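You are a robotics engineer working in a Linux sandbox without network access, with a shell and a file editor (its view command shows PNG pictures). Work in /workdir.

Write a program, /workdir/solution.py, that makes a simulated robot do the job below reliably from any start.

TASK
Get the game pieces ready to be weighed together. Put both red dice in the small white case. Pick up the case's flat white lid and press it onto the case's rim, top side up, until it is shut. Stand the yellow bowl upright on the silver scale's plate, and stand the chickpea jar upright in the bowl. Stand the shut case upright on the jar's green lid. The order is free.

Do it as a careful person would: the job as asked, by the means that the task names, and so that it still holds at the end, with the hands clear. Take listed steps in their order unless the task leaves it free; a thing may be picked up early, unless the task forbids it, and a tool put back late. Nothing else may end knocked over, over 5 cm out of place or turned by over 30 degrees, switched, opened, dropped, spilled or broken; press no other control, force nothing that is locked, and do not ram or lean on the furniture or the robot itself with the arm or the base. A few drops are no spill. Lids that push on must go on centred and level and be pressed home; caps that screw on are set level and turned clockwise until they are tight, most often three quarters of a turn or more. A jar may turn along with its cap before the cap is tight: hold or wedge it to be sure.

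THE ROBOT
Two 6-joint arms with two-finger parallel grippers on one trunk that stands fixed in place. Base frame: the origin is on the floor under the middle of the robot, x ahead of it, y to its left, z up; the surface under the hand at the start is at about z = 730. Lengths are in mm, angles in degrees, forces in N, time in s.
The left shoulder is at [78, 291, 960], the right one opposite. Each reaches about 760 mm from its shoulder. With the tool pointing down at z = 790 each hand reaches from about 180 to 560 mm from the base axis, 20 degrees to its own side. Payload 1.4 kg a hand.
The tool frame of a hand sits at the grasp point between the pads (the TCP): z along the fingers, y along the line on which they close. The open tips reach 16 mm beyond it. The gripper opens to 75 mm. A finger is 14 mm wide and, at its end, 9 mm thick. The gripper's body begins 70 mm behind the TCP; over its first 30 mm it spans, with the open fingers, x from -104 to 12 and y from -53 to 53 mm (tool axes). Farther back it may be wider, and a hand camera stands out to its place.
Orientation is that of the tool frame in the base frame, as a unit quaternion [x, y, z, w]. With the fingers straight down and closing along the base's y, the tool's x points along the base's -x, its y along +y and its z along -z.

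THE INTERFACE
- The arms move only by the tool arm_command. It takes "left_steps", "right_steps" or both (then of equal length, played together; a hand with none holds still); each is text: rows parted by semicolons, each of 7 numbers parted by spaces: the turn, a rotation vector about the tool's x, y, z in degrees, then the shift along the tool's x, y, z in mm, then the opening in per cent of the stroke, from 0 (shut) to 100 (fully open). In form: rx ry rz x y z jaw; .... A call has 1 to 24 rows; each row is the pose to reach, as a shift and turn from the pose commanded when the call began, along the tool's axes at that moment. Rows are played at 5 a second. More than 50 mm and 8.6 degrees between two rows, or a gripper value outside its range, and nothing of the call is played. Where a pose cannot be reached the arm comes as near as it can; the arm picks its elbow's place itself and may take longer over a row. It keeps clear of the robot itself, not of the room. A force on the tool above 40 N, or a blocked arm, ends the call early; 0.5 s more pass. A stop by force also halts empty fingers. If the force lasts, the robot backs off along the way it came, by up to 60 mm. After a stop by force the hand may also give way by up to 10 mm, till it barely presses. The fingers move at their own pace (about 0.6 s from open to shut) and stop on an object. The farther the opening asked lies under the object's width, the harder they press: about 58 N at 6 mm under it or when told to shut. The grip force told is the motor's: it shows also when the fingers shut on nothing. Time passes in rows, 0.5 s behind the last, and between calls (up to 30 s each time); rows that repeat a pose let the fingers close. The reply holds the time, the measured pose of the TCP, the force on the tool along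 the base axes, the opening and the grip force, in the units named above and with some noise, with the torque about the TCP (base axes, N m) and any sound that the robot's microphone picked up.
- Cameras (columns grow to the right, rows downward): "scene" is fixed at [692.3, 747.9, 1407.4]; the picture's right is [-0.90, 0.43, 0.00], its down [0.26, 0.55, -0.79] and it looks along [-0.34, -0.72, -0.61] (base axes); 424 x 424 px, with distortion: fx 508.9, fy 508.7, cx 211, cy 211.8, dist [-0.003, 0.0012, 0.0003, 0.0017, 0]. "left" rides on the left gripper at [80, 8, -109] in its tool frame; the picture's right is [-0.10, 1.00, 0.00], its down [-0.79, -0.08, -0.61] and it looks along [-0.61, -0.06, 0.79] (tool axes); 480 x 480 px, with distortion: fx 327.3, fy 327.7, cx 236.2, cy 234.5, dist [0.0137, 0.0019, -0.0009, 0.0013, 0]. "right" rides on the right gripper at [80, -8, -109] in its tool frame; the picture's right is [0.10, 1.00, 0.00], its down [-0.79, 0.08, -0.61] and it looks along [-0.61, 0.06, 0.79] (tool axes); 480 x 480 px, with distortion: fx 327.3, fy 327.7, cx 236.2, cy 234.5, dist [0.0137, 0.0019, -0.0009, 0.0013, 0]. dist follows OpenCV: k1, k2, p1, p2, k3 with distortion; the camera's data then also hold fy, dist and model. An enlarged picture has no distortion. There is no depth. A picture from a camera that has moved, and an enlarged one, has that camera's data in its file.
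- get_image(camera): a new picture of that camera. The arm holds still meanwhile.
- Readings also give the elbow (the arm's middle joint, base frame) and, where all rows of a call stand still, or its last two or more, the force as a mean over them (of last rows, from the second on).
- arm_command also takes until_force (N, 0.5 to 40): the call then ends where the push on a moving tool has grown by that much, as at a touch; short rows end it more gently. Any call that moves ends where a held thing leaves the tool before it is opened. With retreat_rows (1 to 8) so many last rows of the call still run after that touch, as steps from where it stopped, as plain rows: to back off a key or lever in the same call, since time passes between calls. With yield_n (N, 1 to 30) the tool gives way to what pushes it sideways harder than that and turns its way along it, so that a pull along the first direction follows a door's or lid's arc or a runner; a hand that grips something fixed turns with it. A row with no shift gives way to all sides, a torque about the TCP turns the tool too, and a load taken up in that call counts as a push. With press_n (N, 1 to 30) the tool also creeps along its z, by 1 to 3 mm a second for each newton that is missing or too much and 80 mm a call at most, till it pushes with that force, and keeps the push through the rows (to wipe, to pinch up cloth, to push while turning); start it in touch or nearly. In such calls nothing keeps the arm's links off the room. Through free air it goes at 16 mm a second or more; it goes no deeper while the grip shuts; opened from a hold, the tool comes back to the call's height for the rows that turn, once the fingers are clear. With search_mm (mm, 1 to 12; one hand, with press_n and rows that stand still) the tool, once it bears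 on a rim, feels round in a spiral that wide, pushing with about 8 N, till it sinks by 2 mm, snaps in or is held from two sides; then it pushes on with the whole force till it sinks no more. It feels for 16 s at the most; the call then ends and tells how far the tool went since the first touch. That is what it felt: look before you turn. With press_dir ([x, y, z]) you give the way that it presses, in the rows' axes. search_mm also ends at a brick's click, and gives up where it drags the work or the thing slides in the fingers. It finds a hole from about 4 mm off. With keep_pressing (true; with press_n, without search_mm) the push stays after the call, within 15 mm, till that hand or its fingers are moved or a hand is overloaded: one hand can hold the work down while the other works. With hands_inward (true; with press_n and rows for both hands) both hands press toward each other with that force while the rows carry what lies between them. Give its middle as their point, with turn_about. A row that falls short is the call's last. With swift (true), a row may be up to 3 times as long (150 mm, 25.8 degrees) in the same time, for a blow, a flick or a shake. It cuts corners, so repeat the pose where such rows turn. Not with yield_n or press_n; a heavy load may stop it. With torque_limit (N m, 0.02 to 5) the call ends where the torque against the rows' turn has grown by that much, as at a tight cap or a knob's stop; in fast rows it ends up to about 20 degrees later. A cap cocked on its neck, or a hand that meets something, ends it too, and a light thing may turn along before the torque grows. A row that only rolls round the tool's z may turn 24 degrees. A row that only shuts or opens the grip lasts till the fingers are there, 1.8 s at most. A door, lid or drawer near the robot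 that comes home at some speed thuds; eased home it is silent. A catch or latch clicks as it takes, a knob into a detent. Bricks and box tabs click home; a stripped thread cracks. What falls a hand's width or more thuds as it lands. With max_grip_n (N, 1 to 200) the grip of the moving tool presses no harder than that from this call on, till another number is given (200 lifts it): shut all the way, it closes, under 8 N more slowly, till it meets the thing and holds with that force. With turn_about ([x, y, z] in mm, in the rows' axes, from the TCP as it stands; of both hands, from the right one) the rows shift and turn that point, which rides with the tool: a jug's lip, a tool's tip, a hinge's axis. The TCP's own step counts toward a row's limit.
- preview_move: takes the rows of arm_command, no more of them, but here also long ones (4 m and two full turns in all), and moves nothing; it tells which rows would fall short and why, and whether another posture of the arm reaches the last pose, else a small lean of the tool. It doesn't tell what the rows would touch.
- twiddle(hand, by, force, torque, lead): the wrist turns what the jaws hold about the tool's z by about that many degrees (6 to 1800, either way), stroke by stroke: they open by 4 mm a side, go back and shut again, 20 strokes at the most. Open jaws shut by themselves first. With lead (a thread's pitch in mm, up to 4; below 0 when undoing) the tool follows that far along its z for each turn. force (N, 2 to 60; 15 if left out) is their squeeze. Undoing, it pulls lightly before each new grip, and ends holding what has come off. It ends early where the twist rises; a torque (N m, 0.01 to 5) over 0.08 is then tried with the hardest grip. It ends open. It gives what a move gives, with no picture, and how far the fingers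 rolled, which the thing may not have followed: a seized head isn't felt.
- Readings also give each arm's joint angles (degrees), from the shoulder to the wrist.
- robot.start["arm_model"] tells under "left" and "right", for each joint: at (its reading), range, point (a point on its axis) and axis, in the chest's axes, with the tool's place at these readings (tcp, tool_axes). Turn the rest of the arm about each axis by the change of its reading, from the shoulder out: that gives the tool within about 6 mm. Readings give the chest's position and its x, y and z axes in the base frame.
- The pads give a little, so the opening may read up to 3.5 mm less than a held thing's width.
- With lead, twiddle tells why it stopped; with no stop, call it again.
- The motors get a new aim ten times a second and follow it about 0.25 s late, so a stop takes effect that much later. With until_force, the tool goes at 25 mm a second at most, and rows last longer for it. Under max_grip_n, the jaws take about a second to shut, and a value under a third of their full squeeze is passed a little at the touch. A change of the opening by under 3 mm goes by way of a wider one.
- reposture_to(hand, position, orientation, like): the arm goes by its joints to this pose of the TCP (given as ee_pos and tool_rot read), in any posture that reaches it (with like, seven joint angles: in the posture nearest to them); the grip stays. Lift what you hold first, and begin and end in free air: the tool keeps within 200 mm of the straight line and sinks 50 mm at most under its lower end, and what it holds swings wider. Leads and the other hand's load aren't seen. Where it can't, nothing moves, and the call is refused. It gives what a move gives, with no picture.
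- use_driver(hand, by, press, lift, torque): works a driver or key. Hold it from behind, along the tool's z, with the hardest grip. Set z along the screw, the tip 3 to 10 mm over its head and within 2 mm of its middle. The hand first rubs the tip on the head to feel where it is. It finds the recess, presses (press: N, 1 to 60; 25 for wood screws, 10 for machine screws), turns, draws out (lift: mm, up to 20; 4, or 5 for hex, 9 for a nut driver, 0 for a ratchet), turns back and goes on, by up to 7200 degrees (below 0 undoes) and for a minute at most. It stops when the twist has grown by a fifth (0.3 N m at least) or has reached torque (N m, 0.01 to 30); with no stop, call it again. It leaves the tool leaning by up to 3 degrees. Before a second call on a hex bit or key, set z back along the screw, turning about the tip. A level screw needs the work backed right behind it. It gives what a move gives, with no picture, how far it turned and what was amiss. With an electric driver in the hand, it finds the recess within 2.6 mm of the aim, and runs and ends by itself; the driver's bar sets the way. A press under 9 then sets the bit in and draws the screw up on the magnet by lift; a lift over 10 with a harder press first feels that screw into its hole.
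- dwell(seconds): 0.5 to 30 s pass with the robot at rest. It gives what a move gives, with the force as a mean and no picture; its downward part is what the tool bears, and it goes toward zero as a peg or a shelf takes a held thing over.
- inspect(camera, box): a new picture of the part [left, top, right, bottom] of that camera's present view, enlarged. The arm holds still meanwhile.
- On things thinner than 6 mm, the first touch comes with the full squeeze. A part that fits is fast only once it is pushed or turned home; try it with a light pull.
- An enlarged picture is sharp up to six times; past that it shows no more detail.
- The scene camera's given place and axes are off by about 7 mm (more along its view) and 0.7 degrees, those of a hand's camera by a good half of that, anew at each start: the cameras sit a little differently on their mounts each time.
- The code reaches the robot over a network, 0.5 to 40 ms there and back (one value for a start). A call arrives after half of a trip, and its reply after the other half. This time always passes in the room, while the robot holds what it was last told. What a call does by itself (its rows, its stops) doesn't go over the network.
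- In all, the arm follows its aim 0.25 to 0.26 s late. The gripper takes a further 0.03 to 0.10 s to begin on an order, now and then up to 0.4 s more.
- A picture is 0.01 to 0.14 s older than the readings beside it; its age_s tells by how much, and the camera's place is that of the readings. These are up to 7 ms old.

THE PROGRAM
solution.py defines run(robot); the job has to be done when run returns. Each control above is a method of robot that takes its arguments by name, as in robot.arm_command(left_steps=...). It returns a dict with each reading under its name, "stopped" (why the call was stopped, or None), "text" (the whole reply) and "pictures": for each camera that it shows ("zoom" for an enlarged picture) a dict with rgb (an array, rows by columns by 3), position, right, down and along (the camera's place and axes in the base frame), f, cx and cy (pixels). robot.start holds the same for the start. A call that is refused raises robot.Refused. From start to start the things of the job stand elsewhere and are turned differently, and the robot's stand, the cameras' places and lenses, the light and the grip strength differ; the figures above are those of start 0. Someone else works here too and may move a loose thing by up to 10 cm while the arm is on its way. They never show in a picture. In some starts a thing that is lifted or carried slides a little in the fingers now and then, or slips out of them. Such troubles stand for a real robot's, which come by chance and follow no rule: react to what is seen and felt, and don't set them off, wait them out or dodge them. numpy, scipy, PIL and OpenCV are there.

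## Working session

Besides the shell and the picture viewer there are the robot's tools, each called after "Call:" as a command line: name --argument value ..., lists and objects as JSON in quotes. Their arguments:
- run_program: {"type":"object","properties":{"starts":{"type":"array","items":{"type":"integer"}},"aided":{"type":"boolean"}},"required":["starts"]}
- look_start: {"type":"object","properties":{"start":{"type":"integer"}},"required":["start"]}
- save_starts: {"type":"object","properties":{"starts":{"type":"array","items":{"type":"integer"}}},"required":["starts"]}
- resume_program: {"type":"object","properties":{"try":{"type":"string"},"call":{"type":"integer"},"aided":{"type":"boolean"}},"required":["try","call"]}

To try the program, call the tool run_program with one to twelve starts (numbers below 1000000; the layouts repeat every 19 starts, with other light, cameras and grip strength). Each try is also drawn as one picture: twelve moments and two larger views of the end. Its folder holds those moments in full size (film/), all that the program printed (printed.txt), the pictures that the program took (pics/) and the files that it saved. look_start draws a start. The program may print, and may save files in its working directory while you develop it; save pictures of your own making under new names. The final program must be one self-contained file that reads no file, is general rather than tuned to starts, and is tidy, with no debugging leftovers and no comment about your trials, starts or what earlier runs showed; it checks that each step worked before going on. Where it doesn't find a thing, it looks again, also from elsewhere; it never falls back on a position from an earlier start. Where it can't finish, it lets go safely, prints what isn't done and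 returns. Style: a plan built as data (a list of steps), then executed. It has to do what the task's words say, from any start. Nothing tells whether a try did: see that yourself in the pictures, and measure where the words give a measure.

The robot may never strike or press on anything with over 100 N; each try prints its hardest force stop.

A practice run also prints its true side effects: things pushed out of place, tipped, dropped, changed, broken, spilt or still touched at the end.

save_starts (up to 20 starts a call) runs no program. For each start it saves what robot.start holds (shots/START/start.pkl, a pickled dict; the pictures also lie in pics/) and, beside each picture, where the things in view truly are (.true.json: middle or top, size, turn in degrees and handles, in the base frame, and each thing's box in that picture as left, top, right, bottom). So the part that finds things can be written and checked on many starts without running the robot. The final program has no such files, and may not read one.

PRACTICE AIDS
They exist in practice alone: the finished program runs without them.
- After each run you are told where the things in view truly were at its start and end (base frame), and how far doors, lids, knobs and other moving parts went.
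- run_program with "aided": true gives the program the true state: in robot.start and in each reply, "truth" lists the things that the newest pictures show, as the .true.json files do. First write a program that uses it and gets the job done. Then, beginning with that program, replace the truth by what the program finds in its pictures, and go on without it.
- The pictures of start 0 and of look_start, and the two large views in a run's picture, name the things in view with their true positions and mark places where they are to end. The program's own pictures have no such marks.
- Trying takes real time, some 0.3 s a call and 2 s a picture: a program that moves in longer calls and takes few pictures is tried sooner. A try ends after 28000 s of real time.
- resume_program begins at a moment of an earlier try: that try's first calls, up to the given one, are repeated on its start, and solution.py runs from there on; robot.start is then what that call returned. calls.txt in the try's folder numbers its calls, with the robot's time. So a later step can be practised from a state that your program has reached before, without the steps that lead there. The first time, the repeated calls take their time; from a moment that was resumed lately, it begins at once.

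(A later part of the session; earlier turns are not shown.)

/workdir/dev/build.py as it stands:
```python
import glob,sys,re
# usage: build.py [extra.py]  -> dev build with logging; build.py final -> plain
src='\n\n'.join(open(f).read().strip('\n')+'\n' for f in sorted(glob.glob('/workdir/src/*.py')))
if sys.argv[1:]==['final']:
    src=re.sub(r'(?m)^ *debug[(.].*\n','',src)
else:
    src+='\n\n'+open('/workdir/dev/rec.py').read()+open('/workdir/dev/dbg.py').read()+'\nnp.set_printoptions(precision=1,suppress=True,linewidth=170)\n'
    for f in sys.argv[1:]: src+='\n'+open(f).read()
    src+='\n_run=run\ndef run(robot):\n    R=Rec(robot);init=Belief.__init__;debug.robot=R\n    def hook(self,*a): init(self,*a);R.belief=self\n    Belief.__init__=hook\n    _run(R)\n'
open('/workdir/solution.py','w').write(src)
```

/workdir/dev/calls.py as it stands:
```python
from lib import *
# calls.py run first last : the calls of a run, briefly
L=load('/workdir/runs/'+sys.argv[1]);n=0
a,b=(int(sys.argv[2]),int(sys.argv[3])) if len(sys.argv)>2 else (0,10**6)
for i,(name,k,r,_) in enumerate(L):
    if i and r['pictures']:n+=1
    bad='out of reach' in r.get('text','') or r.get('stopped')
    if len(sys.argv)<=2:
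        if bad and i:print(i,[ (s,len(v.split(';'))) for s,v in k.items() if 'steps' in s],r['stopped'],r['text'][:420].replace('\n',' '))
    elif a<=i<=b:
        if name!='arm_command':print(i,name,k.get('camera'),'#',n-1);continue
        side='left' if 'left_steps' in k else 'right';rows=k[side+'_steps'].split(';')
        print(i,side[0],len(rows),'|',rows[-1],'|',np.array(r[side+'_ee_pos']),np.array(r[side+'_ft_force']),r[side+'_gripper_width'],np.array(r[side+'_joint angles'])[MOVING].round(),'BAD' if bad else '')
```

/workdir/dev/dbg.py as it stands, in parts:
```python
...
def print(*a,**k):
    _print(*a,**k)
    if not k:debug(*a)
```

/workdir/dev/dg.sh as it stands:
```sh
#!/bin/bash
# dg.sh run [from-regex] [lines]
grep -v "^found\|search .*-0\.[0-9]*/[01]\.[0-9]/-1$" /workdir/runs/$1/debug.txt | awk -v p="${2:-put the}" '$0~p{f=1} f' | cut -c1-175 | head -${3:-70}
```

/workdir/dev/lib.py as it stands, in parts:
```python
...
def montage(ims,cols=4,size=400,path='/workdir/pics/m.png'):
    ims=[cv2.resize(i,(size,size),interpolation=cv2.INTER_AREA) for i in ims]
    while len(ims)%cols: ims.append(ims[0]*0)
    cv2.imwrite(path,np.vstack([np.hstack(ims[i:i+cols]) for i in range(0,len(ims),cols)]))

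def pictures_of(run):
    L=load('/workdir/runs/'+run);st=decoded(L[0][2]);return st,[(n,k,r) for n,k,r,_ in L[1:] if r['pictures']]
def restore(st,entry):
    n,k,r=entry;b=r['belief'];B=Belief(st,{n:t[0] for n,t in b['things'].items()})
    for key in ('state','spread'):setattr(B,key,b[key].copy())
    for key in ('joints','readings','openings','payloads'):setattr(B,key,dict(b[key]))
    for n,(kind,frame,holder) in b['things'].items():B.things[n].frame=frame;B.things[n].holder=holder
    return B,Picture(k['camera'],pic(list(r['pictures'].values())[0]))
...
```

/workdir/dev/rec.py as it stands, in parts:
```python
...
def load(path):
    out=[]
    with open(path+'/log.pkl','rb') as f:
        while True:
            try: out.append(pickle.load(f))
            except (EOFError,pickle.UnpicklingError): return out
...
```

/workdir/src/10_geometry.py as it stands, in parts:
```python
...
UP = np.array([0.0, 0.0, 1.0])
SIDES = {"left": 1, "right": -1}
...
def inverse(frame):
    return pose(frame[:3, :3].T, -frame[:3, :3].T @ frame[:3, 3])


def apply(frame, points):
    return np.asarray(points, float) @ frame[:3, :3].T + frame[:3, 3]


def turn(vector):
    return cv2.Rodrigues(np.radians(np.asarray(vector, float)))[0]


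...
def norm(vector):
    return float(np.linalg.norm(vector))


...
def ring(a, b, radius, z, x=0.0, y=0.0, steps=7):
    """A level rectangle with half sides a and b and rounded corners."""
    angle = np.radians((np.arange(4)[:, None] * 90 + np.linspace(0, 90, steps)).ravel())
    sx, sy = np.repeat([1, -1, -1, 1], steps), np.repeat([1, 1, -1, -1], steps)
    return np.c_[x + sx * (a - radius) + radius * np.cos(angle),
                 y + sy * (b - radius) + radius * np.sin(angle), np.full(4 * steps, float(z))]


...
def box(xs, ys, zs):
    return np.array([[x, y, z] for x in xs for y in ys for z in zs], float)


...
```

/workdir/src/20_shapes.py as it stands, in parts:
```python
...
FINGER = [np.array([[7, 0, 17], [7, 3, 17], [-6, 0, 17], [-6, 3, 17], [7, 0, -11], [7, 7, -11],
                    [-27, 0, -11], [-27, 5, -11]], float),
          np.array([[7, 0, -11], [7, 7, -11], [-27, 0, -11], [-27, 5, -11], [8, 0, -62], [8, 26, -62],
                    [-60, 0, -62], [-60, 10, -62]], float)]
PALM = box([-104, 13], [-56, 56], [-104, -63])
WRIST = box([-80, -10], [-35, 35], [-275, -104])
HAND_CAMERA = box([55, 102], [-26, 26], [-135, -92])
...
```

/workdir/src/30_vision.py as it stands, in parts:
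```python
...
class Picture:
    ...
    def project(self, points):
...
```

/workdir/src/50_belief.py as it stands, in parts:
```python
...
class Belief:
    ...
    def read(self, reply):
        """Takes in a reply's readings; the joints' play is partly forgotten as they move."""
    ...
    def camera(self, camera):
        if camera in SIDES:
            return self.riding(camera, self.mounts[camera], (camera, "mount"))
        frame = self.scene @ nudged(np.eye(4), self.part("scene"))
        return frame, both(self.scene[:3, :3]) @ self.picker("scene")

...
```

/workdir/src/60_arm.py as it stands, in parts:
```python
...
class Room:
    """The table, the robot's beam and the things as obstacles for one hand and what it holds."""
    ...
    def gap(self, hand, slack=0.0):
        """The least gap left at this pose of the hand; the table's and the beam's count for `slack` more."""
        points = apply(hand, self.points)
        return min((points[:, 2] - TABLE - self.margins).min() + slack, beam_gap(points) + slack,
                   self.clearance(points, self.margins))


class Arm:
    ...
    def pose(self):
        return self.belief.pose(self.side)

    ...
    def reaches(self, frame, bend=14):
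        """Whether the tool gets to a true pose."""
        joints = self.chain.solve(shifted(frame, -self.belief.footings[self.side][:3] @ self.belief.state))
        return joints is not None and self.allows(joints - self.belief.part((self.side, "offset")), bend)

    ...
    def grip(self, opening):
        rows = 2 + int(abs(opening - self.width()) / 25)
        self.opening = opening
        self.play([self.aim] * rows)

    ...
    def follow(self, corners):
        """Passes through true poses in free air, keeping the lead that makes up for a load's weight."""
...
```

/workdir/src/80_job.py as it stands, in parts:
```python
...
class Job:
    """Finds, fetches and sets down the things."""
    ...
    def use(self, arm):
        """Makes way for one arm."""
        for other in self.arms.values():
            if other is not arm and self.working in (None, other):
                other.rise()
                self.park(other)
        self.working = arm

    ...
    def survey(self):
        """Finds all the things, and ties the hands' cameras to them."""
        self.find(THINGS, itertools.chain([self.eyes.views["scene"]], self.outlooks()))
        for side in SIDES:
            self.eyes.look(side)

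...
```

Call:
run_program --starts '[0,3,4,5,6,7,9,10,11,12,13,18]' --aided true

```text
start 0: the program ran to its end; ended at 377 s after 345 calls; force stops 0; side effects: none; picture: runs/015_start0/film.png
truly, at the start (base frame, mm): dice middle [227.0, 29.0, 738.0], turned -3.0 degrees; small case middle [392.0, -15.0, 765.0], turned 104.0 degrees; dice middle [419.0, 227.0, 738.0], turned 85.0 degrees; bowl middle [511.0, -261.0, 758.0], turned -19.0 degrees; kitchen scale pan top [648.0, -68.0, 748.0], turned -135.0 degrees; chickpea jar middle [631.0, 216.0, 784.0], turned -16.0 degrees; chickpea jar lid middle [631.0, 216.0, 834.0], turned -16.0 degrees; small case lid middle [503.0, 107.0, 735.0], turned -135.0 degrees; kitchen scale tare button middle [536.0, -34.0, 749.0], slid to -0.0 (shut 0.0, open 2.0); kitchen scale middle [636.0, -56.0, 739.0], turned -135.0 degrees
truly, at the end (base frame, mm): small case middle [653.0, -71.0, 902.0], turned 26.0 degrees; bowl middle [649.0, -70.0, 776.0], turned -57.0 degrees; chickpea jar middle [652.0, -73.0, 809.0], turned -48.0 degrees; chickpea jar lid middle [652.0, -73.0, 859.0], turned -48.0 degrees
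truly, parts that move: kitchen scale tare button slides from 0 (shut) to 2 (open) mm: -0 at the start, -0 to -0 on the way, -0 at the end
put the first die in the case
put the second die in the case
press the lid onto the case
stand the bowl on the scale
stand the jar in the bowl
stand the case on the jar
the job is done

start 3: the program ran to its end; ended at 364 s after 331 calls; force stops 0; side effects: none; picture: runs/015_start3/film.png
truly, at the start (base frame, mm): dice middle [430.0, -49.0, 738.0], turned -94.0 degrees; small case middle [387.0, -28.0, 765.0], turned 31.0 degrees; dice middle [542.0, 229.0, 738.0], turned -114.0 degrees; bowl middle [528.0, -289.0, 758.0], turned -14.0 degrees; kitchen scale pan top [680.0, -37.0, 748.0], turned -135.0 degrees; chickpea jar middle [759.0, 218.0, 784.0], turned 116.0 degrees; chickpea jar lid middle [759.0, 218.0, 834.0], turned 116.0 degrees; small case lid middle [535.0, 139.0, 735.0], turned -135.0 degrees; kitchen scale tare button middle [568.0, -2.0, 749.0], slid to -0.0 (shut 0.0, open 2.0)
truly, at the end (base frame, mm): small case middle [675.0, -41.0, 902.0], turned 55.0 degrees; bowl middle [676.0, -38.0, 776.0], turned -5.0 degrees; kitchen scale pan top [680.0, -37.0, 748.0], turned -135.0 degrees; chickpea jar middle [677.0, -39.0, 809.0], turned 91.0 degrees; chickpea jar lid middle [677.0, -39.0, 859.0], turned 91.0 degrees
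truly, parts that move: kitchen scale tare button slides from 0 (shut) to 2 (open) mm: -0 at the start, -0 to -0 on the way, -0 at the end
put the first die in the case
put the second die in the case
  trouble: there is no free way
put the second die in the case
press the lid onto the case
stand the bowl on the scale
stand the jar in the bowl
stand the case on the jar
the job is done

start 4: the program ran to its end; ended at 376 s after 332 calls; force stops 0; side effects: none; picture: runs/015_start4/film.png
truly, at the start (base frame, mm): dice middle [317.0, -65.0, 738.0], turned 2.0 degrees; small case middle [418.0, -25.0, 765.0], turned 77.0 degrees; dice middle [284.0, -26.0, 738.0], turned -169.0 degrees; bowl middle [448.0, -189.0, 758.0], turned -21.0 degrees; kitchen scale pan top [629.0, -88.0, 748.0], turned -135.0 degrees; chickpea jar middle [664.0, 285.0, 784.0], turned -85.0 degrees; chickpea jar lid middle [664.0, 285.0, 834.0], turned -85.0 degrees; small case lid middle [484.0, 88.0, 735.0], turned -135.0 degrees; kitchen scale tare button middle [517.0, -53.0, 749.0], slid to -0.0 (shut 0.0, open 2.0); kitchen scale middle [617.0, -75.0, 739.0], turned -135.0 degrees
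truly, at the end (base frame, mm): small case middle [637.0, -90.0, 902.0], turned 17.0 degrees; bowl middle [632.0, -89.0, 776.0], turned 35.0 degrees; chickpea jar middle [635.0, -91.0, 809.0], turned -116.0 degrees; chickpea jar lid middle [635.0, -91.0, 859.0], turned -116.0 degrees
truly, parts that move: kitchen scale tare button slides from 0 (shut) to 2 (open) mm: -0 at the start, -0 to -0 on the way, -0 at the end
put the first die in the case
put the second die in the case
press the lid onto the case
stand the bowl on the scale
stand the jar in the bowl
stand the case on the jar
the job is done

start 5: the program ran to its end; ended at 596 s after 398 calls; force stops 0; side effects: none; picture: runs/015_start5/film.png
truly, at the start (base frame, mm): dice middle [422.0, -190.0, 738.0], turned 121.0 degrees; small case middle [509.0, -198.0, 765.0], turned 179.0 degrees; dice middle [303.0, -24.0, 738.0], turned 161.0 degrees; bowl middle [627.0, -306.0, 758.0], turned 179.0 degrees; kitchen scale pan top [657.0, -15.0, 748.0], turned -90.0 degrees; chickpea jar middle [525.0, 255.0, 784.0], turned 5.0 degrees; chickpea jar lid middle [525.0, 255.0, 834.0], turned 5.0 degrees; small case lid middle [430.0, 6.0, 735.0], turned -90.0 degrees; kitchen scale tare button middle [553.0, -70.0, 749.0], slid to -0.0 (shut 0.0, open 2.0)
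truly, at the end (base frame, mm): small case middle [522.0, -196.0, 765.0], turned 179.0 degrees; bowl middle [424.0, 2.0, 758.0], turned -128.0 degrees; kitchen scale pan top [657.0, -15.0, 748.0], turned -90.0 degrees; chickpea jar middle [525.0, 255.0, 784.0], turned 5.0 degrees; chickpea jar lid middle [525.0, 255.0, 834.0], turned 5.0 degrees; small case lid middle [522.0, -196.0, 800.0], turned 179.0 degrees
truly, parts that move: kitchen scale tare button slides from 0 (shut) to 2 (open) mm: -0 at the start, -0 to -0 on the way, -0 at the end
put the first die in the case
put the second die in the case
  trouble: the fingers did not get round the die 2
put the second die in the case
press the lid onto the case
stand the bowl on the scale
  trouble: the scale is not where it was
stand the bowl on the scale
  trouble: the scale is not where it was
stand the bowl on the scale
  trouble: the scale is not where it was
stand the bowl on the scale
  trouble: the scale is not where it was
stand the bowl on the scale
  trouble: the scale is not where it was
stand the bowl on the scale
  trouble: the scale is not where it was
not done: stand the bowl on the scale; stand the jar in the bowl; stand the case on the jar

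start 6: the program ran to its end; ended at 333 s after 310 calls; force stops 0; side effects: none; picture: runs/015_start6/film.png
truly, at the start (base frame, mm): dice middle [190.0, -87.0, 738.0], turned -41.0 degrees; small case middle [389.0, 81.0, 765.0], turned -140.0 degrees; dice middle [399.0, 11.0, 738.0], turned 19.0 degrees; bowl middle [372.0, -329.0, 758.0], turned 151.0 degrees; kitchen scale pan top [598.0, -132.0, 748.0], turned -135.0 degrees; chickpea jar middle [547.0, 154.0, 784.0], turned 177.0 degrees; chickpea jar lid middle [547.0, 154.0, 834.0], turned 177.0 degrees; small case lid middle [452.0, 43.0, 735.0], turned -135.0 degrees; kitchen scale tare button middle [485.0, -97.0, 749.0], slid to -0.0 (shut 0.0, open 2.0); kitchen scale middle [585.0, -119.0, 739.0], turned -135.0 degrees
truly, at the end (base frame, mm): small case middle [601.0, -128.0, 902.0], turned -165.0 degrees; bowl middle [597.0, -131.0, 776.0], turned 144.0 degrees; chickpea jar middle [599.0, -129.0, 809.0], turned 154.0 degrees; chickpea jar lid middle [599.0, -129.0, 859.0], turned 154.0 degrees
truly, parts that move: kitchen scale tare button slides from 0 (shut) to 2 (open) mm: -0 at the start, -0 to -0 on the way, -0 at the end
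put the first die in the case
put the second die in the case
press the lid onto the case
stand the bowl on the scale
stand the jar in the bowl
stand the case on the jar
the job is done

start 7: the program ran to its end; ended at 374 s after 336 calls; force stops 0; side effects: none; picture: runs/015_start7/film.png
truly, at the start (base frame, mm): dice middle [215.0, -120.0, 738.0], turned -105.0 degrees; small case middle [346.0, -30.0, 765.0], turned 20.0 degrees; dice middle [373.0, 45.0, 738.0], turned -160.0 degrees; bowl middle [383.0, -261.0, 758.0], turned 111.0 degrees; kitchen scale pan top [567.0, -102.0, 748.0], turned -135.0 degrees; chickpea jar middle [632.0, 84.0, 784.0], turned -111.0 degrees; chickpea jar lid middle [632.0, 84.0, 834.0], turned -111.0 degrees; kitchen scale tare button middle [455.0, -67.0, 749.0], slid to -0.0 (shut 0.0, open 2.0); small case lid middle [421.0, 74.0, 735.0], turned -135.0 degrees; kitchen scale middle [554.0, -89.0, 739.0], turned -135.0 degrees
truly, at the end (base frame, mm): small case middle [573.0, -102.0, 902.0], turned 24.0 degrees; bowl middle [571.0, -102.0, 776.0], turned 100.0 degrees; kitchen scale pan top [567.0, -102.0, 748.0], turned -135.0 degrees; chickpea jar middle [574.0, -102.0, 809.0], turned -135.0 degrees; chickpea jar lid middle [574.0, -102.0, 859.0], turned -135.0 degrees
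truly, parts that move: kitchen scale tare button slides from 0 (shut) to 2 (open) mm: -0 at the start, -0 to -0 on the way, -0 at the end
put the first die in the case
put the second die in the case
  trouble: the die 2 is not where it was
put the second die in the case
press the lid onto the case
stand the bowl on the scale
stand the jar in the bowl
stand the case on the jar
the job is done

start 9: the program ran to its end; ended at 333 s after 342 calls; force stops 0; side effects: none; picture: runs/015_start9/film.png
truly, at the start (base frame, mm): dice middle [377.0, -160.0, 738.0], turned -32.0 degrees; small case middle [467.0, -202.0, 765.0], turned -20.0 degrees; dice middle [533.0, -185.0, 738.0], turned -41.0 degrees; bowl middle [188.0, -518.0, 758.0], turned -77.0 degrees; kitchen scale pan top [539.0, -507.0, 748.0], turned -180.0 degrees; chickpea jar middle [716.0, -175.0, 784.0], turned 64.0 degrees; chickpea jar lid middle [716.0, -175.0, 834.0], turned 64.0 degrees; kitchen scale tare button middle [484.0, -403.0, 749.0], slid to -0.0 (shut 0.0, open 2.0); kitchen scale middle [539.0, -489.0, 739.0], turned -180.0 degrees; small case lid middle [560.0, -280.0, 735.0], turned -180.0 degrees
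truly, at the end (base frame, mm): small case middle [542.0, -506.0, 902.0], turned -29.0 degrees; bowl middle [540.0, -505.0, 776.0], turned -22.0 degrees; kitchen scale pan top [539.0, -507.0, 748.0], turned 180.0 degrees; chickpea jar middle [539.0, -507.0, 809.0], turned 25.0 degrees; chickpea jar lid middle [539.0, -507.0, 859.0], turned 25.0 degrees; small case lid middle [542.0, -506.0, 937.0], turned 151.0 degrees; kitchen scale tare button middle [484.0, -403.0, 749.0], slid to -0.0 (shut 0.0, open 2.0); kitchen scale middle [539.0, -489.0, 739.0], turned 180.0 degrees
truly, parts that move: kitchen scale tare button slides from 0 (shut) to 2 (open) mm: -0 at the start, -0 to -0 on the way, -0 at the end
put the first die in the case
put the second die in the case
press the lid onto the case
  trouble: the lid did not snap home
press the lid onto the case
stand the bowl on the scale
stand the jar in the bowl
stand the case on the jar
the job is done

start 10: the program ran to its end; ended at 331 s after 326 calls; force stops 0; side effects: none; picture: runs/015_start10/film.png
truly, at the start (base frame, mm): dice middle [362.0, -39.0, 738.0], turned -152.0 degrees; small case middle [409.0, -171.0, 765.0], turned 26.0 degrees; dice middle [278.0, -121.0, 738.0], turned -131.0 degrees; bowl middle [649.0, -185.0, 758.0], turned 8.0 degrees; kitchen scale pan top [607.0, 3.0, 748.0], turned -90.0 degrees; chickpea jar middle [472.0, 169.0, 784.0], turned -74.0 degrees; chickpea jar lid middle [472.0, 169.0, 834.0], turned -74.0 degrees; small case lid middle [380.0, 24.0, 735.0], turned -90.0 degrees; kitchen scale tare button middle [503.0, -52.0, 749.0], slid to -0.0 (shut 0.0, open 2.0); kitchen scale middle [589.0, 3.0, 739.0], turned -90.0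 degrees
truly, at the end (base frame, mm): small case middle [605.0, -1.0, 903.0], turned 31.0 degrees; bowl middle [606.0, 2.0, 776.0], turned 14.0 degrees; kitchen scale pan top [607.0, 3.0, 748.0], turned -90.0 degrees; chickpea jar middle [610.0, -1.0, 810.0], turned -82.0 degrees; chickpea jar lid middle [608.0, 0.0, 860.0], turned -82.0 degrees
truly, parts that move: kitchen scale tare button slides from 0 (shut) to 2 (open) mm: -0 at the start, -0 to -0 on the way, -0 at the end
put the first die in the case
put the second die in the case
press the lid onto the case
stand the bowl on the scale
stand the jar in the bowl
stand the case on the jar
the job is done

start 11: the program ran to its end; ended at 317 s after 304 calls; force stops 0; side effects: none; picture: runs/015_start11/film.png
truly, at the start (base frame, mm): dice middle [413.0, -124.0, 738.0], turned 162.0 degrees; small case middle [363.0, -148.0, 765.0], turned -40.0 degrees; dice middle [340.0, -25.0, 738.0], turned -100.0 degrees; bowl middle [415.0, -385.0, 758.0], turned -93.0 degrees; kitchen scale pan top [648.0, -183.0, 748.0], turned -135.0 degrees; chickpea jar middle [473.0, 93.0, 784.0], turned -125.0 degrees; chickpea jar lid middle [473.0, 93.0, 834.0], turned -125.0 degrees; small case lid middle [503.0, -8.0, 735.0], turned -135.0 degrees; kitchen scale tare button middle [536.0, -148.0, 749.0], slid to -0.0 (shut 0.0, open 2.0); kitchen scale middle [636.0, -170.0, 739.0], turned -135.0 degrees
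truly, at the end (base frame, mm): dice middle [656.0, -183.0, 878.0], turned 105.0 degrees; small case middle [654.0, -184.0, 902.0], turned -76.0 degrees; dice middle [652.0, -184.0, 894.0], turned -166.0 degrees; bowl middle [650.0, -185.0, 776.0], turned -119.0 degrees; chickpea jar middle [652.0, -184.0, 809.0], turned -163.0 degrees; chickpea jar lid middle [652.0, -184.0, 859.0], turned -163.0 degrees
truly, parts that move: kitchen scale tare button slides from 0 (shut) to 2 (open) mm: -0 at the start, -0 to -0 on the way, -0 at the end
put the first die in the case
put the second die in the case
press the lid onto the case
stand the bowl on the scale
stand the jar in the bowl
stand the case on the jar
the job is done

start 12: the program ran to its end; ended at 351 s after 331 calls; force stops 0; side effects: none; picture: runs/015_start12/film.png
truly, at the start (base frame, mm): dice middle [380.0, -38.0, 738.0], turned 73.0 degrees; small case middle [351.0, -100.0, 765.0], turned -133.0 degrees; dice middle [320.0, -47.0, 738.0], turned -143.0 degrees; bowl middle [395.0, -247.0, 758.0], turned -40.0 degrees; kitchen scale pan top [569.0, -148.0, 748.0], turned -135.0 degrees; chickpea jar middle [597.0, 223.0, 784.0], turned -114.0 degrees; chickpea jar lid middle [597.0, 223.0, 834.0], turned -115.0 degrees; small case lid middle [423.0, 27.0, 735.0], turned -135.0 degrees; kitchen scale tare button middle [456.0, -114.0, 749.0], slid to -0.0 (shut 0.0, open 2.0); kitchen scale middle [556.0, -136.0, 739.0], turned -135.0 degrees
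truly, at the end (base frame, mm): small case middle [575.0, -152.0, 902.0], turned -165.0 degrees; bowl middle [573.0, -152.0, 776.0], turned -60.0 degrees; chickpea jar middle [575.0, -155.0, 809.0], turned -159.0 degrees; chickpea jar lid middle [575.0, -155.0, 859.0], turned -159.0 degrees; small case lid middle [575.0, -152.0, 937.0], turned -165.0 degrees
truly, parts that move: kitchen scale tare button slides from 0 (shut) to 2 (open) mm: -0 at the start, -0 to -0 on the way, -0 at the end
put the first die in the case
put the second die in the case
press the lid onto the case
stand the bowl on the scale
stand the jar in the bowl
stand the case on the jar
the job is done

start 13: the program ran to its end; ended at 376 s after 349 calls; force stops 0; side effects: none; picture: runs/015_start13/film.png
truly, at the start (base frame, mm): dice middle [569.0, 93.0, 738.0], turned -67.0 degrees; small case middle [489.0, 23.0, 765.0], turned -127.0 degrees; dice middle [523.0, 300.0, 738.0], turned 150.0 degrees; bowl middle [390.0, -171.0, 758.0], turned -62.0 degrees; kitchen scale pan top [724.0, 7.0, 748.0], turned -135.0 degrees; chickpea jar middle [742.0, 325.0, 784.0], turned 96.0 degrees; chickpea jar lid middle [742.0, 325.0, 834.0], turned 96.0 degrees; small case lid middle [578.0, 182.0, 735.0], turned -135.0 degrees; kitchen scale tare button middle [612.0, 42.0, 749.0], slid to -0.0 (shut 0.0, open 2.0)
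truly, at the end (base frame, mm): small case middle [695.0, 22.0, 902.0], turned -113.0 degrees; bowl middle [692.0, 20.0, 776.0], turned -77.0 degrees; chickpea jar middle [695.0, 22.0, 809.0], turned 75.0 degrees; chickpea jar lid middle [695.0, 22.0, 859.0], turned 75.0 degrees
truly, parts that move: kitchen scale tare button slides from 0 (shut) to 2 (open) mm: -0 at the start, -0 to -0 on the way, -0 at the end
put the first die in the case
put the second die in the case
press the lid onto the case
stand the bowl on the scale
stand the jar in the bowl
stand the case on the jar
the job is done

start 18: the program ran to its end; ended at 439 s after 390 calls; force stops 0; side effects: none; picture: runs/015_start18/film.png
truly, at the start (base frame, mm): dice middle [383.0, 57.0, 738.0], turned -178.0 degrees; small case middle [418.0, -2.0, 765.0], turned 14.0 degrees; dice middle [537.0, 180.0, 738.0], turned 132.0 degrees; bowl middle [580.0, -249.0, 758.0], turned -112.0 degrees; kitchen scale pan top [736.0, -52.0, 748.0], turned -135.0 degrees; chickpea jar middle [778.0, 279.0, 784.0], turned 139.0 degrees; chickpea jar lid middle [778.0, 279.0, 834.0], turned 138.0 degrees; small case lid middle [590.0, 124.0, 735.0], turned -135.0 degrees
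truly, at the end (base frame, mm): small case middle [720.0, -57.0, 902.0], turned -65.0 degrees; bowl middle [713.0, -60.0, 776.0], turned -122.0 degrees; chickpea jar middle [716.0, -57.0, 809.0], turned 83.0 degrees; chickpea jar lid middle [716.0, -57.0, 859.0], turned 83.0 degrees
truly, parts that move: kitchen scale tare button slides from 0 (shut) to 2 (open) mm: -0 at the start, -0 to -0 on the way, -0 at the end
put the first die in the case
put the second die in the case
press the lid onto the case
stand the bowl on the scale
stand the jar in the bowl
  trouble: the jar needed another grip
stand the jar in the bowl
stand the case on the jar
the job is done
```

```bash
cd /workdir; bash dev/dg.sh 015_start5 "put the second" 22; echo ...; grep -n "" runs/015_start5/debug.txt | awk '/stand the bowl/{f=1} f' | cut -c1-170 | head -40
```

```text
put the second die in the case
pick die 2 right [372.9  16.8 751.8  21.5  -0.   22.   -0. ]
   #36 r scale+0.54/0.4/1 lid+0.84/0.9/1 case+0.87/0.2/5 die 2+0.82/1.0/6
   #37 r die 2+0.83/1.0/4
   #38 r lid+0.85/0.6/2 die 2+0.76/1.0/2
   #39 r die 2+0.82/1.0/3
  at grasp [-9.7 -2.3 -9.5 -0.7  1.9  0.4] [-3.  -1.4  6.6]
   TRUTH die 2 [422, -190, 738] yaw 121 tilt 0 err [0.5 1.7 0. ]
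  trouble: the fingers did not get round the die 2
   #40 s scale+0.89/1.0/4 bowl+0.88/1.0/3 jar+0.88/1.0/2 lid+0.55/1.0/1 case-0.30/1.0/-1 (again)+0.67/1.0/3
put the second die in the case
pick die 2 right [378.   17.6 751.8 -71.    0.   22.    0. ]
   #41 r die 2+0.77/1.0/6
   #42 r die 2+0.80/1.0/5
   #43 r die 2+0.80/1.0/3
   #44 r die 2+0.76/1.0/1
  at grasp [-1.  -1.  -0.6  0.1  0.2  0.4] [-1.7  0.4  1.3]
   TRUTH die 2 [422, -190, 738] yaw 121 tilt 0 err [0.7 0.5 0. ]
  width 14.5
   #45 r case+0.62/0.5/4 die 2+1.00/0.4/1
   #46 r die 2+1.00/0.4/2
   TRUTH die 2 [423, -190, 772] yaw 124 tilt 1 err [-1.1 -2.1 -0.5]
...
123:stand the bowl on the scale
124:pick bowl right [539.6  -7.  778.3 -15.3  17.    0.    0. ]
125:   #76 r bowl+0.94/0.6/1
126:   #77 r bowl+0.85/0.6/2
127:  at grasp [-0.7  0.  -0.6  0.  -0.1  0.1] [ 3.  -1.7 -1. ]
128:   TRUTH bowl [627, -306, 758] yaw 179 tilt 0 err [-0.8 -1.7 -0. ]
129:  width 2.1
130:   #78 r bowl+0.90/0.5/2
131:   TRUTH bowl [623, -305, 790] yaw -177 tilt 1 err [ 1.5 -0.9  0.2]
132:   #79 r scale+0.70/0.4/1 bowl+0.84/0.5/2
133:   #80 s scale-0.41/0.8/-1 (again)-0.40/0.8/-1 bowl+0.74/0.8/11
134:   #81 r bowl+0.90/0.5/1
135:   #82 s scale-0.41/0.7/-1 (again)-0.42/0.7/-1
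136:  trouble: the scale is not where it was
137:   #83 s bowl+0.79/0.9/2 jar+0.85/1.0/1
138:   #84 r bowl+0.92/0.5/1
139:   #85 s bowl+0.79/0.9/2 jar+0.85/1.0/2
140:   #86 s search scale-0.36/1.0/-1 search scale-0.32/1.0/-1
141:   #87 s search scale-0.35/1.0/-1 search scale-0.31/1.0/-1
142:   #88 s search scale-0.25/1.0/-1 search scale-0.21/1.0/-1
143:   #89 s search scale-0.36/1.0/-1 search scale-0.33/1.0/-1
144:   #90 s search scale-0.36/1.0/-1 search scale-0.30/1.0/-1
145:   #91 s search scale-0.20/1.0/-1 search scale-0.23/1.0/-1
146:   #92 l jar+0.99/0.4/9
147:   #93 s bowl+0.58/0.9/2 jar+0.88/1.0/2 case+0.66/1.0/1
148:   #94 s search scale+0.69/1.0/10 search scale-0.40/1.0/-1
149:found scale scene [638.2 -16.2 730. ]
150:stand the bowl on the scale
151:   #95 r scale+0.58/0.6/1 bowl+0.92/0.5/1
152:   #96 s scale-0.39/0.7/-1 (again)-0.40/0.7/-1 bowl+0.77/0.8/11
153:   #97 r bowl+0.94/0.5/0
154:   #98 s scale-0.39/0.8/-1 (again)-0.39/0.8/-1
155:  trouble: the scale is not where it was
156:   #99 s bowl+0.77/0.9/2 jar+0.88/1.0/2
157:   #100 r bowl+0.92/0.5/1
158:   #101 s bowl+0.79/0.9/2 jar+0.85/1.0/2
159:   #102 s search scale-0.22/0.9/-1 search scale-0.32/0.5/-1
160:   #103 s search scale-0.25/1.0/-1 search scale-0.21/1.0/-1
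161:   #104 s search scale-0.12/1.0/-1 search scale-0.37/1.0/-1
162:   #105 s search scale-0.24/0.9/-1 search scale-0.35/0.5/-1
```

```bash
cd /workdir; bash dev/dg.sh 015_start9 "press the lid" 48; grep -H STALE runs/015_*/debug.txt | cut -c1-150; cat dev/show.py dev/over.py
```

```text
press the lid onto the case
pick lid right [495.4   2.5 748.3  -2.3   0.   22.    0. ]
   #51 r lid+0.88/1.0/2 case+0.86/0.3/1
   #52 r lid+0.80/1.0/2
   #53 r lid+0.88/1.0/2
   #54 r lid+0.80/1.0/2
  at grasp [ 0.3  0.4 -0.2 -0.  -0.2 -0.3] [-3.2  0.7  2.4]
   TRUTH lid [560, -280, 735] yaw -180 tilt 0 err [-1.7  1.  -0. ]
   bear 1 0.4 [6.4 0.  5.6] []
   touch 0.2
  width 40.0
   #55 r lid+0.83/0.9/1
   #56 r lid+0.75/0.9/3
   TRUTH lid [560, -280, 761] yaw -180 tilt 1 err [-0.1  0.7  0.2]
   #57 r scale+0.79/0.7/3 lid+0.92/0.9/1 case+0.75/0.7/1
   #58 r case+0.75/0.7/1
   #59 r lid+0.67/0.9/1
   #60 r scale+0.81/0.6/3 lid+0.91/0.9/0 case+0.54/0.6/4
   #61 r case+0.65/0.6/1
   #62 r lid+0.72/0.9/1
   #63 s case+0.53/0.6/1
   #64 r scale+0.78/0.5/1 lid+0.91/0.9/0 case+0.55/0.6/2
   #65 r case+0.63/0.6/0
   #66 r lid+0.72/0.9/1
   TRUTH case [467, -202, 765] yaw -19 tilt 0 err [-1.9  0.5  0.3] | lid [464, -201, 819] yaw 161 tilt 2 err [ 0.9 -0.7 -1.3]
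   lower 6 [-1.2 -0.7 -2.1 -0.1  0.4  0.2] [ 1.4 -0.3  4.1]
   bear 6 2.8 [-0.1  0.6 14.1] []
   TRUTH lid [466, -200, 805] yaw 161 tilt 0 err [-0.5 -1.8 -3.6] | case [467, -202, 765] yaw -19 tilt 0 err [-1.9  0.5  0.3]
  trouble: the lid did not snap home
   #67 s scale+0.93/1.0/8 bowl+0.80/1.0/2 jar+0.90/1.0/2 case+0.58/0.8/2
press the lid onto the case
   #68 r scale+0.76/0.8/2 lid+0.91/0.9/0 case-0.48/0.6/-1 (again)-0.60/0.6/-1
   #69 r case+0.71/0.6/3
   #70 r lid+0.72/0.9/1
   #71 r scale+0.81/0.6/1 lid+0.91/0.9/1 case-0.46/0.6/-1 (again)-0.49/0.6/-1
   #72 r case+0.63/0.6/0
   #73 r lid+0.74/0.9/1
   #74 s case+0.53/0.6/2
   #75 r scale+0.80/0.5/1 lid+0.89/0.9/0 case-0.49/0.6/-1 (again)-0.49/0.6/-1
   #76 r case+0.65/0.6/1
   #77 r lid+0.74/0.9/1
   TRUTH case [467, -202, 765] yaw -19 tilt 0 err [-1.5 -0.2  0.3] | lid [465, -202, 819] yaw 161 tilt 1 err [ 0.  -0.4 -1.6]
   lower 6 [ 0.9  0.7  0.3 -0.1 -0.1  0.1] [-1.8  0.4  1.2]
  HEARD snap
   bear 5 4.2 [2.3 0.5 8.8] ['snap']
   TRUTH lid [466, -202, 800] yaw 161 tilt 1 err [-0.8  0.  -2.5] | case [465, -202, 765] yaw -19 tilt 1 err [ 0.5 -0.2  0.3]
   bear 1 0.0 [-0.7 -0.4 11.7] ['snap']
   TRUTH lid [465, -202, 800] yaw 161 tilt 0  | case [465, -202, 765] yaw -19 tilt 0 err [ 0.5 -0.2  0.3]
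from lib import *
# show.py run [indices of pictures | 'list'] : montage of raw pictures
L=load('/workdir/runs/'+sys.argv[1]);P=[(i,n,k,r) for i,(n,k,r,_) in enumerate(L) if i and r['pictures']]
if len(sys.argv)<3:print([(j,i,n[0],k.get('camera')) for j,(i,n,k,r) in enumerate(P)]);sys.exit()
ims=[]
for j in eval(sys.argv[2]):
    im=pic(list(P[j][3]['pictures'].values())[0])['rgb'][:,:,::-1].copy();cv2.putText(im,str(j),(5,25),0,.8,(0,0,255),2);ims.append(im)
montage(ims,int(sys.argv[3]) if len(sys.argv)>3 else 3,480)
from lib import *
# over.py run 'list of (index,name)' : closeups after sighting
st,P=pictures_of(sys.argv[1])
if len(sys.argv)<3:print(' '.join(f"{j}{n[0]}{k['camera'][0]}" for j,(n,k,r) in enumerate(P)));sys.exit()
ims=[]
for j,name in eval(sys.argv[2]):
    B,p=restore(st,P[j]);debug.last=None,0,-1;B.loosen(name,HELD_DRIFT*2 if B.things[name].holder else STANDING);ok=B.sight(p,name)
    print(j,name,ok,debug.last[0] and (round(debug.last[0].quality,2),debug.last[0].count),debug.last[1:]);im=closeup(B,p,name);cv2.putText(im,f'{j} {name}',(5,25),0,.8,(0,0,255),2);ims.append(im)
montage(ims,3,480)
```

```bash
cd /workdir/dev; python3 show.py 015_start5 '[36,38,39,40,80,94]'; cp ../pics/m.png ../pics/m1.png; python3 over.py 015_start5 "[(79,'scale'),(80,'scale'),(40,'scale')]"; python3 calls.py 015_start5 | cut -c1-300
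```

```text
79 scale 0.7073170731707317 (np.float64(0.71), 58) (np.float64(0.35555555555555557), np.float64(1.090678796575241))
80 scale 0.0 (np.float64(0.41), 73) (np.float64(0.7528089887640449), -1)
40 scale 0.9090909090909091 (np.float64(0.91), 110) (np.float64(1.0), np.float64(3.294355836188278))
```

View /workdir/pics/m1.png

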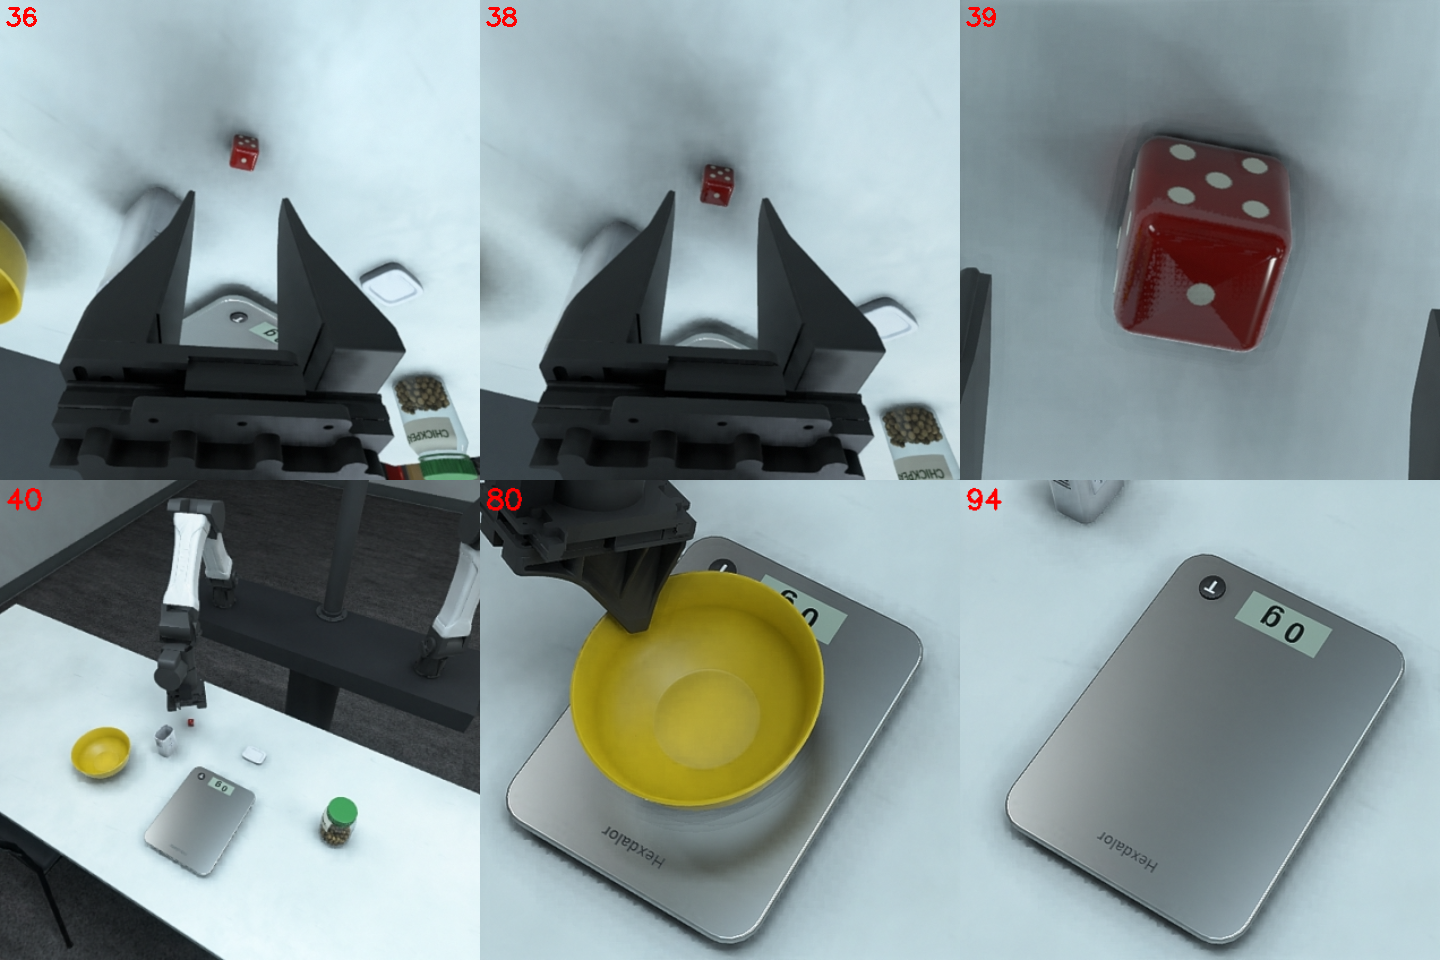

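View /workdir/pics/m.png

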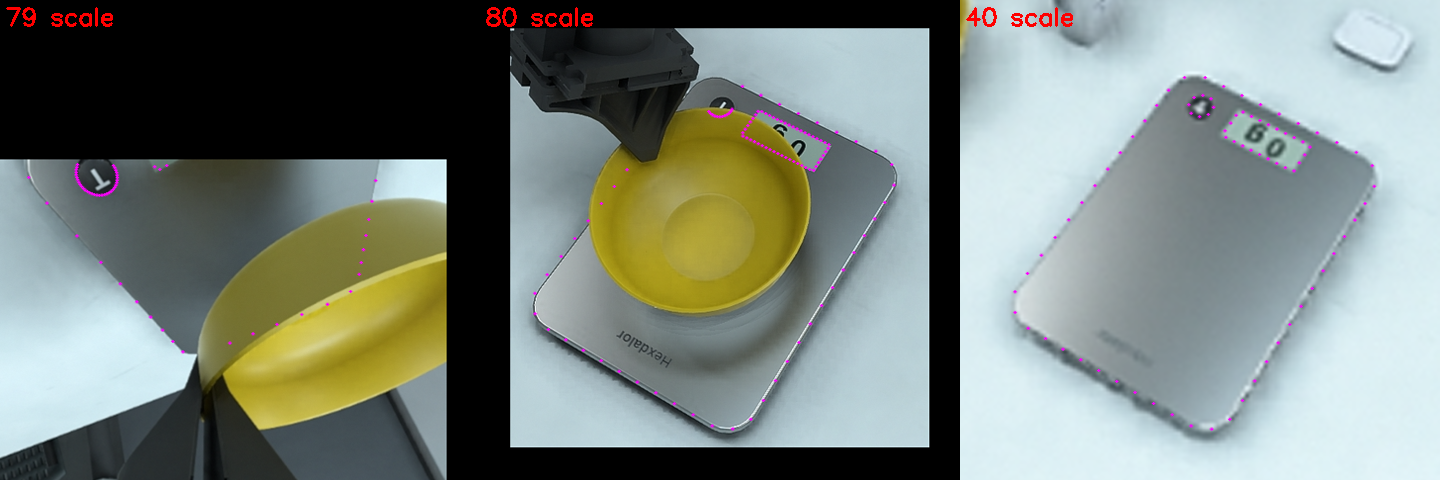

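```bash
cd /workdir/dev; cat > t_hit.py <<'EOF'
from lib import *
st,P=pictures_of('015_start5');B,_=restore(st,P[39])
L=load('/workdir/runs/015_start5');idx=[i for i,l in enumerate(L) if i and l[2]['pictures']]
rim=apply(B.pose('case'),ring(24,17,9.5,71));print(B.pose('case')[:3,3])
for i in range(idx[39]+1,idx[40]):
    r=L[i][2]
    if 'right_joint angles' not in r:continue
    B.read(r);H=B.pose('right');loc=apply(inverse(H),rim);R=Room(B,r['right_gripper_width'],None,['die 2'])
    k=np.argmin(np.hypot(loc[:,0]+20,loc[:,1]))
    print(i,H[:3,3],np.array(r['right_ft_force']),r['right_gripper_width'],'near',loc[k],'gap',round(R.gap(H,10),1))
print(loc[::2])
EOF
python3 t_hit.py
```

```text
[ 508.75 -199.05  730.  ]
65 [ 416.26 -192.17  778.12] [-2.1 -1.8  1.9] 39.4 near [-59.88 -38.49 -14.9 ] gap 16.5
66 [ 429.44 -187.89  761.21] [-3.  -1.4  6.6] 39.4 near [-50.61 -34.02 -31.23] gap 5.3
67 [ 431.33 -188.3   761.74] [-1.1  0.1  1.3] 39.4 near [-49.29 -32.81 -30.62] gap 3.6
68 [ 431.33 -188.3   761.74] [-0.4  1.   1.8] 39.4 near [-49.29 -32.81 -30.62] gap 3.6
69 [ 425.84 -190.83  777.96] [ 3.3  0.7 -2.1] 39.4 near [-52.21 -33.54 -14.41] gap 15.1
70 [ 418.88 -193.66  817.96] [ 2.1  1.5 -2.7] 39.4 near [-52.74 -35.01  26.53] gap 30.9
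[[-88.76 -65.67  32.98]
 [-90.58 -61.11  33.23]
 [-89.92 -56.24  33.05]
 [-86.94 -52.37  32.5 ]
 [-62.02 -33.69  28.07]
 [-57.21 -33.09  27.25]
 [-52.74 -35.01  26.53]
 [-42.09 -48.76  24.92]
 [-40.26 -53.32  24.67]
 [-40.93 -58.19  24.85]
 [-43.9  -62.06  25.4 ]
 [-68.83 -80.74  29.84]
 [-73.64 -81.34  30.65]
 [-78.11 -79.42  31.38]]
```

```bash
cd /workdir/dev; cat > t_hand.py <<'EOF'
from lib import *
out=[]
for run in sorted(glob.glob('/workdir/runs/015_start*')):
    st,P=pictures_of(os.path.basename(run))
    for j,e in enumerate(P):
        if e[0]=='inspect' and e[1]['camera']=='scene' and 'belief' in e[2]:
            B,p=restore(st,e)
            for side in SIDES:
                F=inverse(B.camera('scene')[0])@B.pose(side)
                u=p.project(apply(F,box([-104,13],[-45,45],[-70,16])))
                inside=((u>0)&(u<p.size)).all(1).mean()
                if inside>=.75:
                    ray=F[:3,:3].T@(F[:3,3]/norm(F[:3,3]))
                    out.append((os.path.basename(run),j,side,ray.round(2),inside,round(p.focus[0]/F[2,3],1)))
for o in out:print(o)
EOF
python3 t_hand.py
```

```text
('015_start4', 74, 'right', array([-0.87,  0.27,  0.42]), np.float64(0.75), np.float64(1.5))
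('015_start9', 84, 'right', array([0.1 , 0.65, 0.76]), np.float64(0.875), np.float64(1.5))
('015_start9', 87, 'right', array([0.11, 0.69, 0.72]), np.float64(0.75), np.float64(1.6))
```

```bash
cd /workdir/dev; cat > x_hand.py <<'EOF'
def run(robot):
    job=Job(robot);B=job.belief;job.survey();arm=job.arms['left'];job.use(arm);arm.grip(40)
    P=np.array([470,170,930.]);eye=B.camera('scene')[0][:3,3];ray=(P-eye)/norm(P-eye)
    z0=np.cross(UP,ray);z0/=norm(z0);z0*=np.sign(z0[0]);dn=np.cross(ray,z0);dn*=-np.sign(dn[2])
    for down,roll in ((30,0),(30,180),(30,45),(30,-45),(30,90),(30,-90),(30,135),(30,-135)):
        z=z0*np.cos(np.radians(down))+dn*np.sin(np.radians(down));F=pose(np.column_stack([np.cross(ray,z),ray,z])@turn([0,0,roll]),P)
        ok=arm.reaches(F,10);print(down,roll,ok)
        if ok:
            try:arm.follow([F])
            except Exception as e:print(e);continue
            u=job.eyes.views['scene'].project(apply(inverse(B.camera('scene')[0])@B.pose('left'),[-20,0,-70]))
            l,t=np.clip(u-90,0,243).astype(int).tolist()
            robot.inspect(camera='scene',box=[l,t,l+180,t+180])
EOF
python3 build.py x_hand.py
```

```text
(no output)
```

Call:
run_program --starts '[0]' --aided true

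```text
start 0: the program ran to its end; ended at 51 s after 23 calls; force stops 0; side effects: none; picture: runs/016_start0/film.png
truly, at the start (base frame, mm): dice middle [227.0, 29.0, 738.0], turned -3.0 degrees; small case middle [392.0, -15.0, 765.0], turned 104.0 degrees; dice middle [419.0, 227.0, 738.0], turned 85.0 degrees; bowl middle [511.0, -261.0, 758.0], turned -19.0 degrees; kitchen scale pan top [648.0, -68.0, 748.0], turned -135.0 degrees; chickpea jar middle [631.0, 216.0, 784.0], turned -16.0 degrees; chickpea jar lid middle [631.0, 216.0, 834.0], turned -16.0 degrees; small case lid middle [503.0, 107.0, 735.0], turned -135.0 degrees; kitchen scale tare button middle [536.0, -34.0, 749.0], slid to -0.0 (shut 0.0, open 2.0); kitchen scale middle [636.0, -56.0, 739.0], turned -135.0 degrees
truly, at the end (base frame, mm): dice middle [227.0, 29.0, 738.0], turned -3.0 degrees; small case middle [392.0, -15.0, 765.0], turned 104.0 degrees; dice middle [419.0, 227.0, 738.0], turned 85.0 degrees; bowl middle [511.0, -261.0, 758.0], turned -19.0 degrees; kitchen scale pan top [648.0, -68.0, 748.0], turned -135.0 degrees; chickpea jar middle [631.0, 216.0, 784.0], turned -16.0 degrees; chickpea jar lid middle [631.0, 216.0, 834.0], turned -16.0 degrees; small case lid middle [503.0, 107.0, 735.0], turned -135.0 degrees; kitchen scale tare button middle [536.0, -34.0, 749.0], slid to -0.0 (shut 0.0, open 2.0); kitchen scale middle [636.0, -56.0, 739.0], turned -135.0 degrees
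truly, parts that move: kitchen scale tare button slides from 0 (shut) to 2 (open) mm: -0 at the start, -0 to -0 on the way, -0 at the end
30 0 False
30 180 True
30 45 True
30 -45 False
30 90 True
30 -90 False
30 135 True
30 -135 True
```

```bash
cd /workdir/dev; cat > t_hand2.py <<'EOF'
from lib import *
st,P=pictures_of('016_start0');ims=[]
for e in P[-5:]:
    B,p=restore(st,e);F=inverse(B.camera('scene')[0])@B.pose('left');k=1.6
    im=cv2.resize(((p.rgb[:,:,::-1]/255.)**.5*255).astype(np.uint8),None,fx=k,fy=k,interpolation=cv2.INTER_CUBIC);o=B.openings['left']
    for body,c in [((f+[0,o/2,0])*[1,s,1],(255,0,255)) for f in FINGER for s in (1,-1)]+[(PALM,(0,255,0)),(WRIST,(0,255,255)),(HAND_CAMERA,(0,0,255))]:
        u=cv2.convexHull((p.project(apply(F,body))*k).astype(np.int32));cv2.polylines(im,[u],True,c,1,cv2.LINE_AA)
    ims.append(im);print(F[:3,:3].T@(F[:3,3]/norm(F[:3,3])),p.focus[0]/F[2,3]*k)
montage(ims[:4],2,680)
EOF
python3 t_hand2.py
```

```text
[-0.   -1.   -0.01] 2.4457053958020474
[ 0.71  0.71 -0.  ] 2.4508998610880313
[ 1.    0.01 -0.  ] 2.449580647598052
[ 0.71 -0.7  -0.  ] 2.448715715731908
[-0.7  -0.71 -0.  ] 2.449225224194552
```

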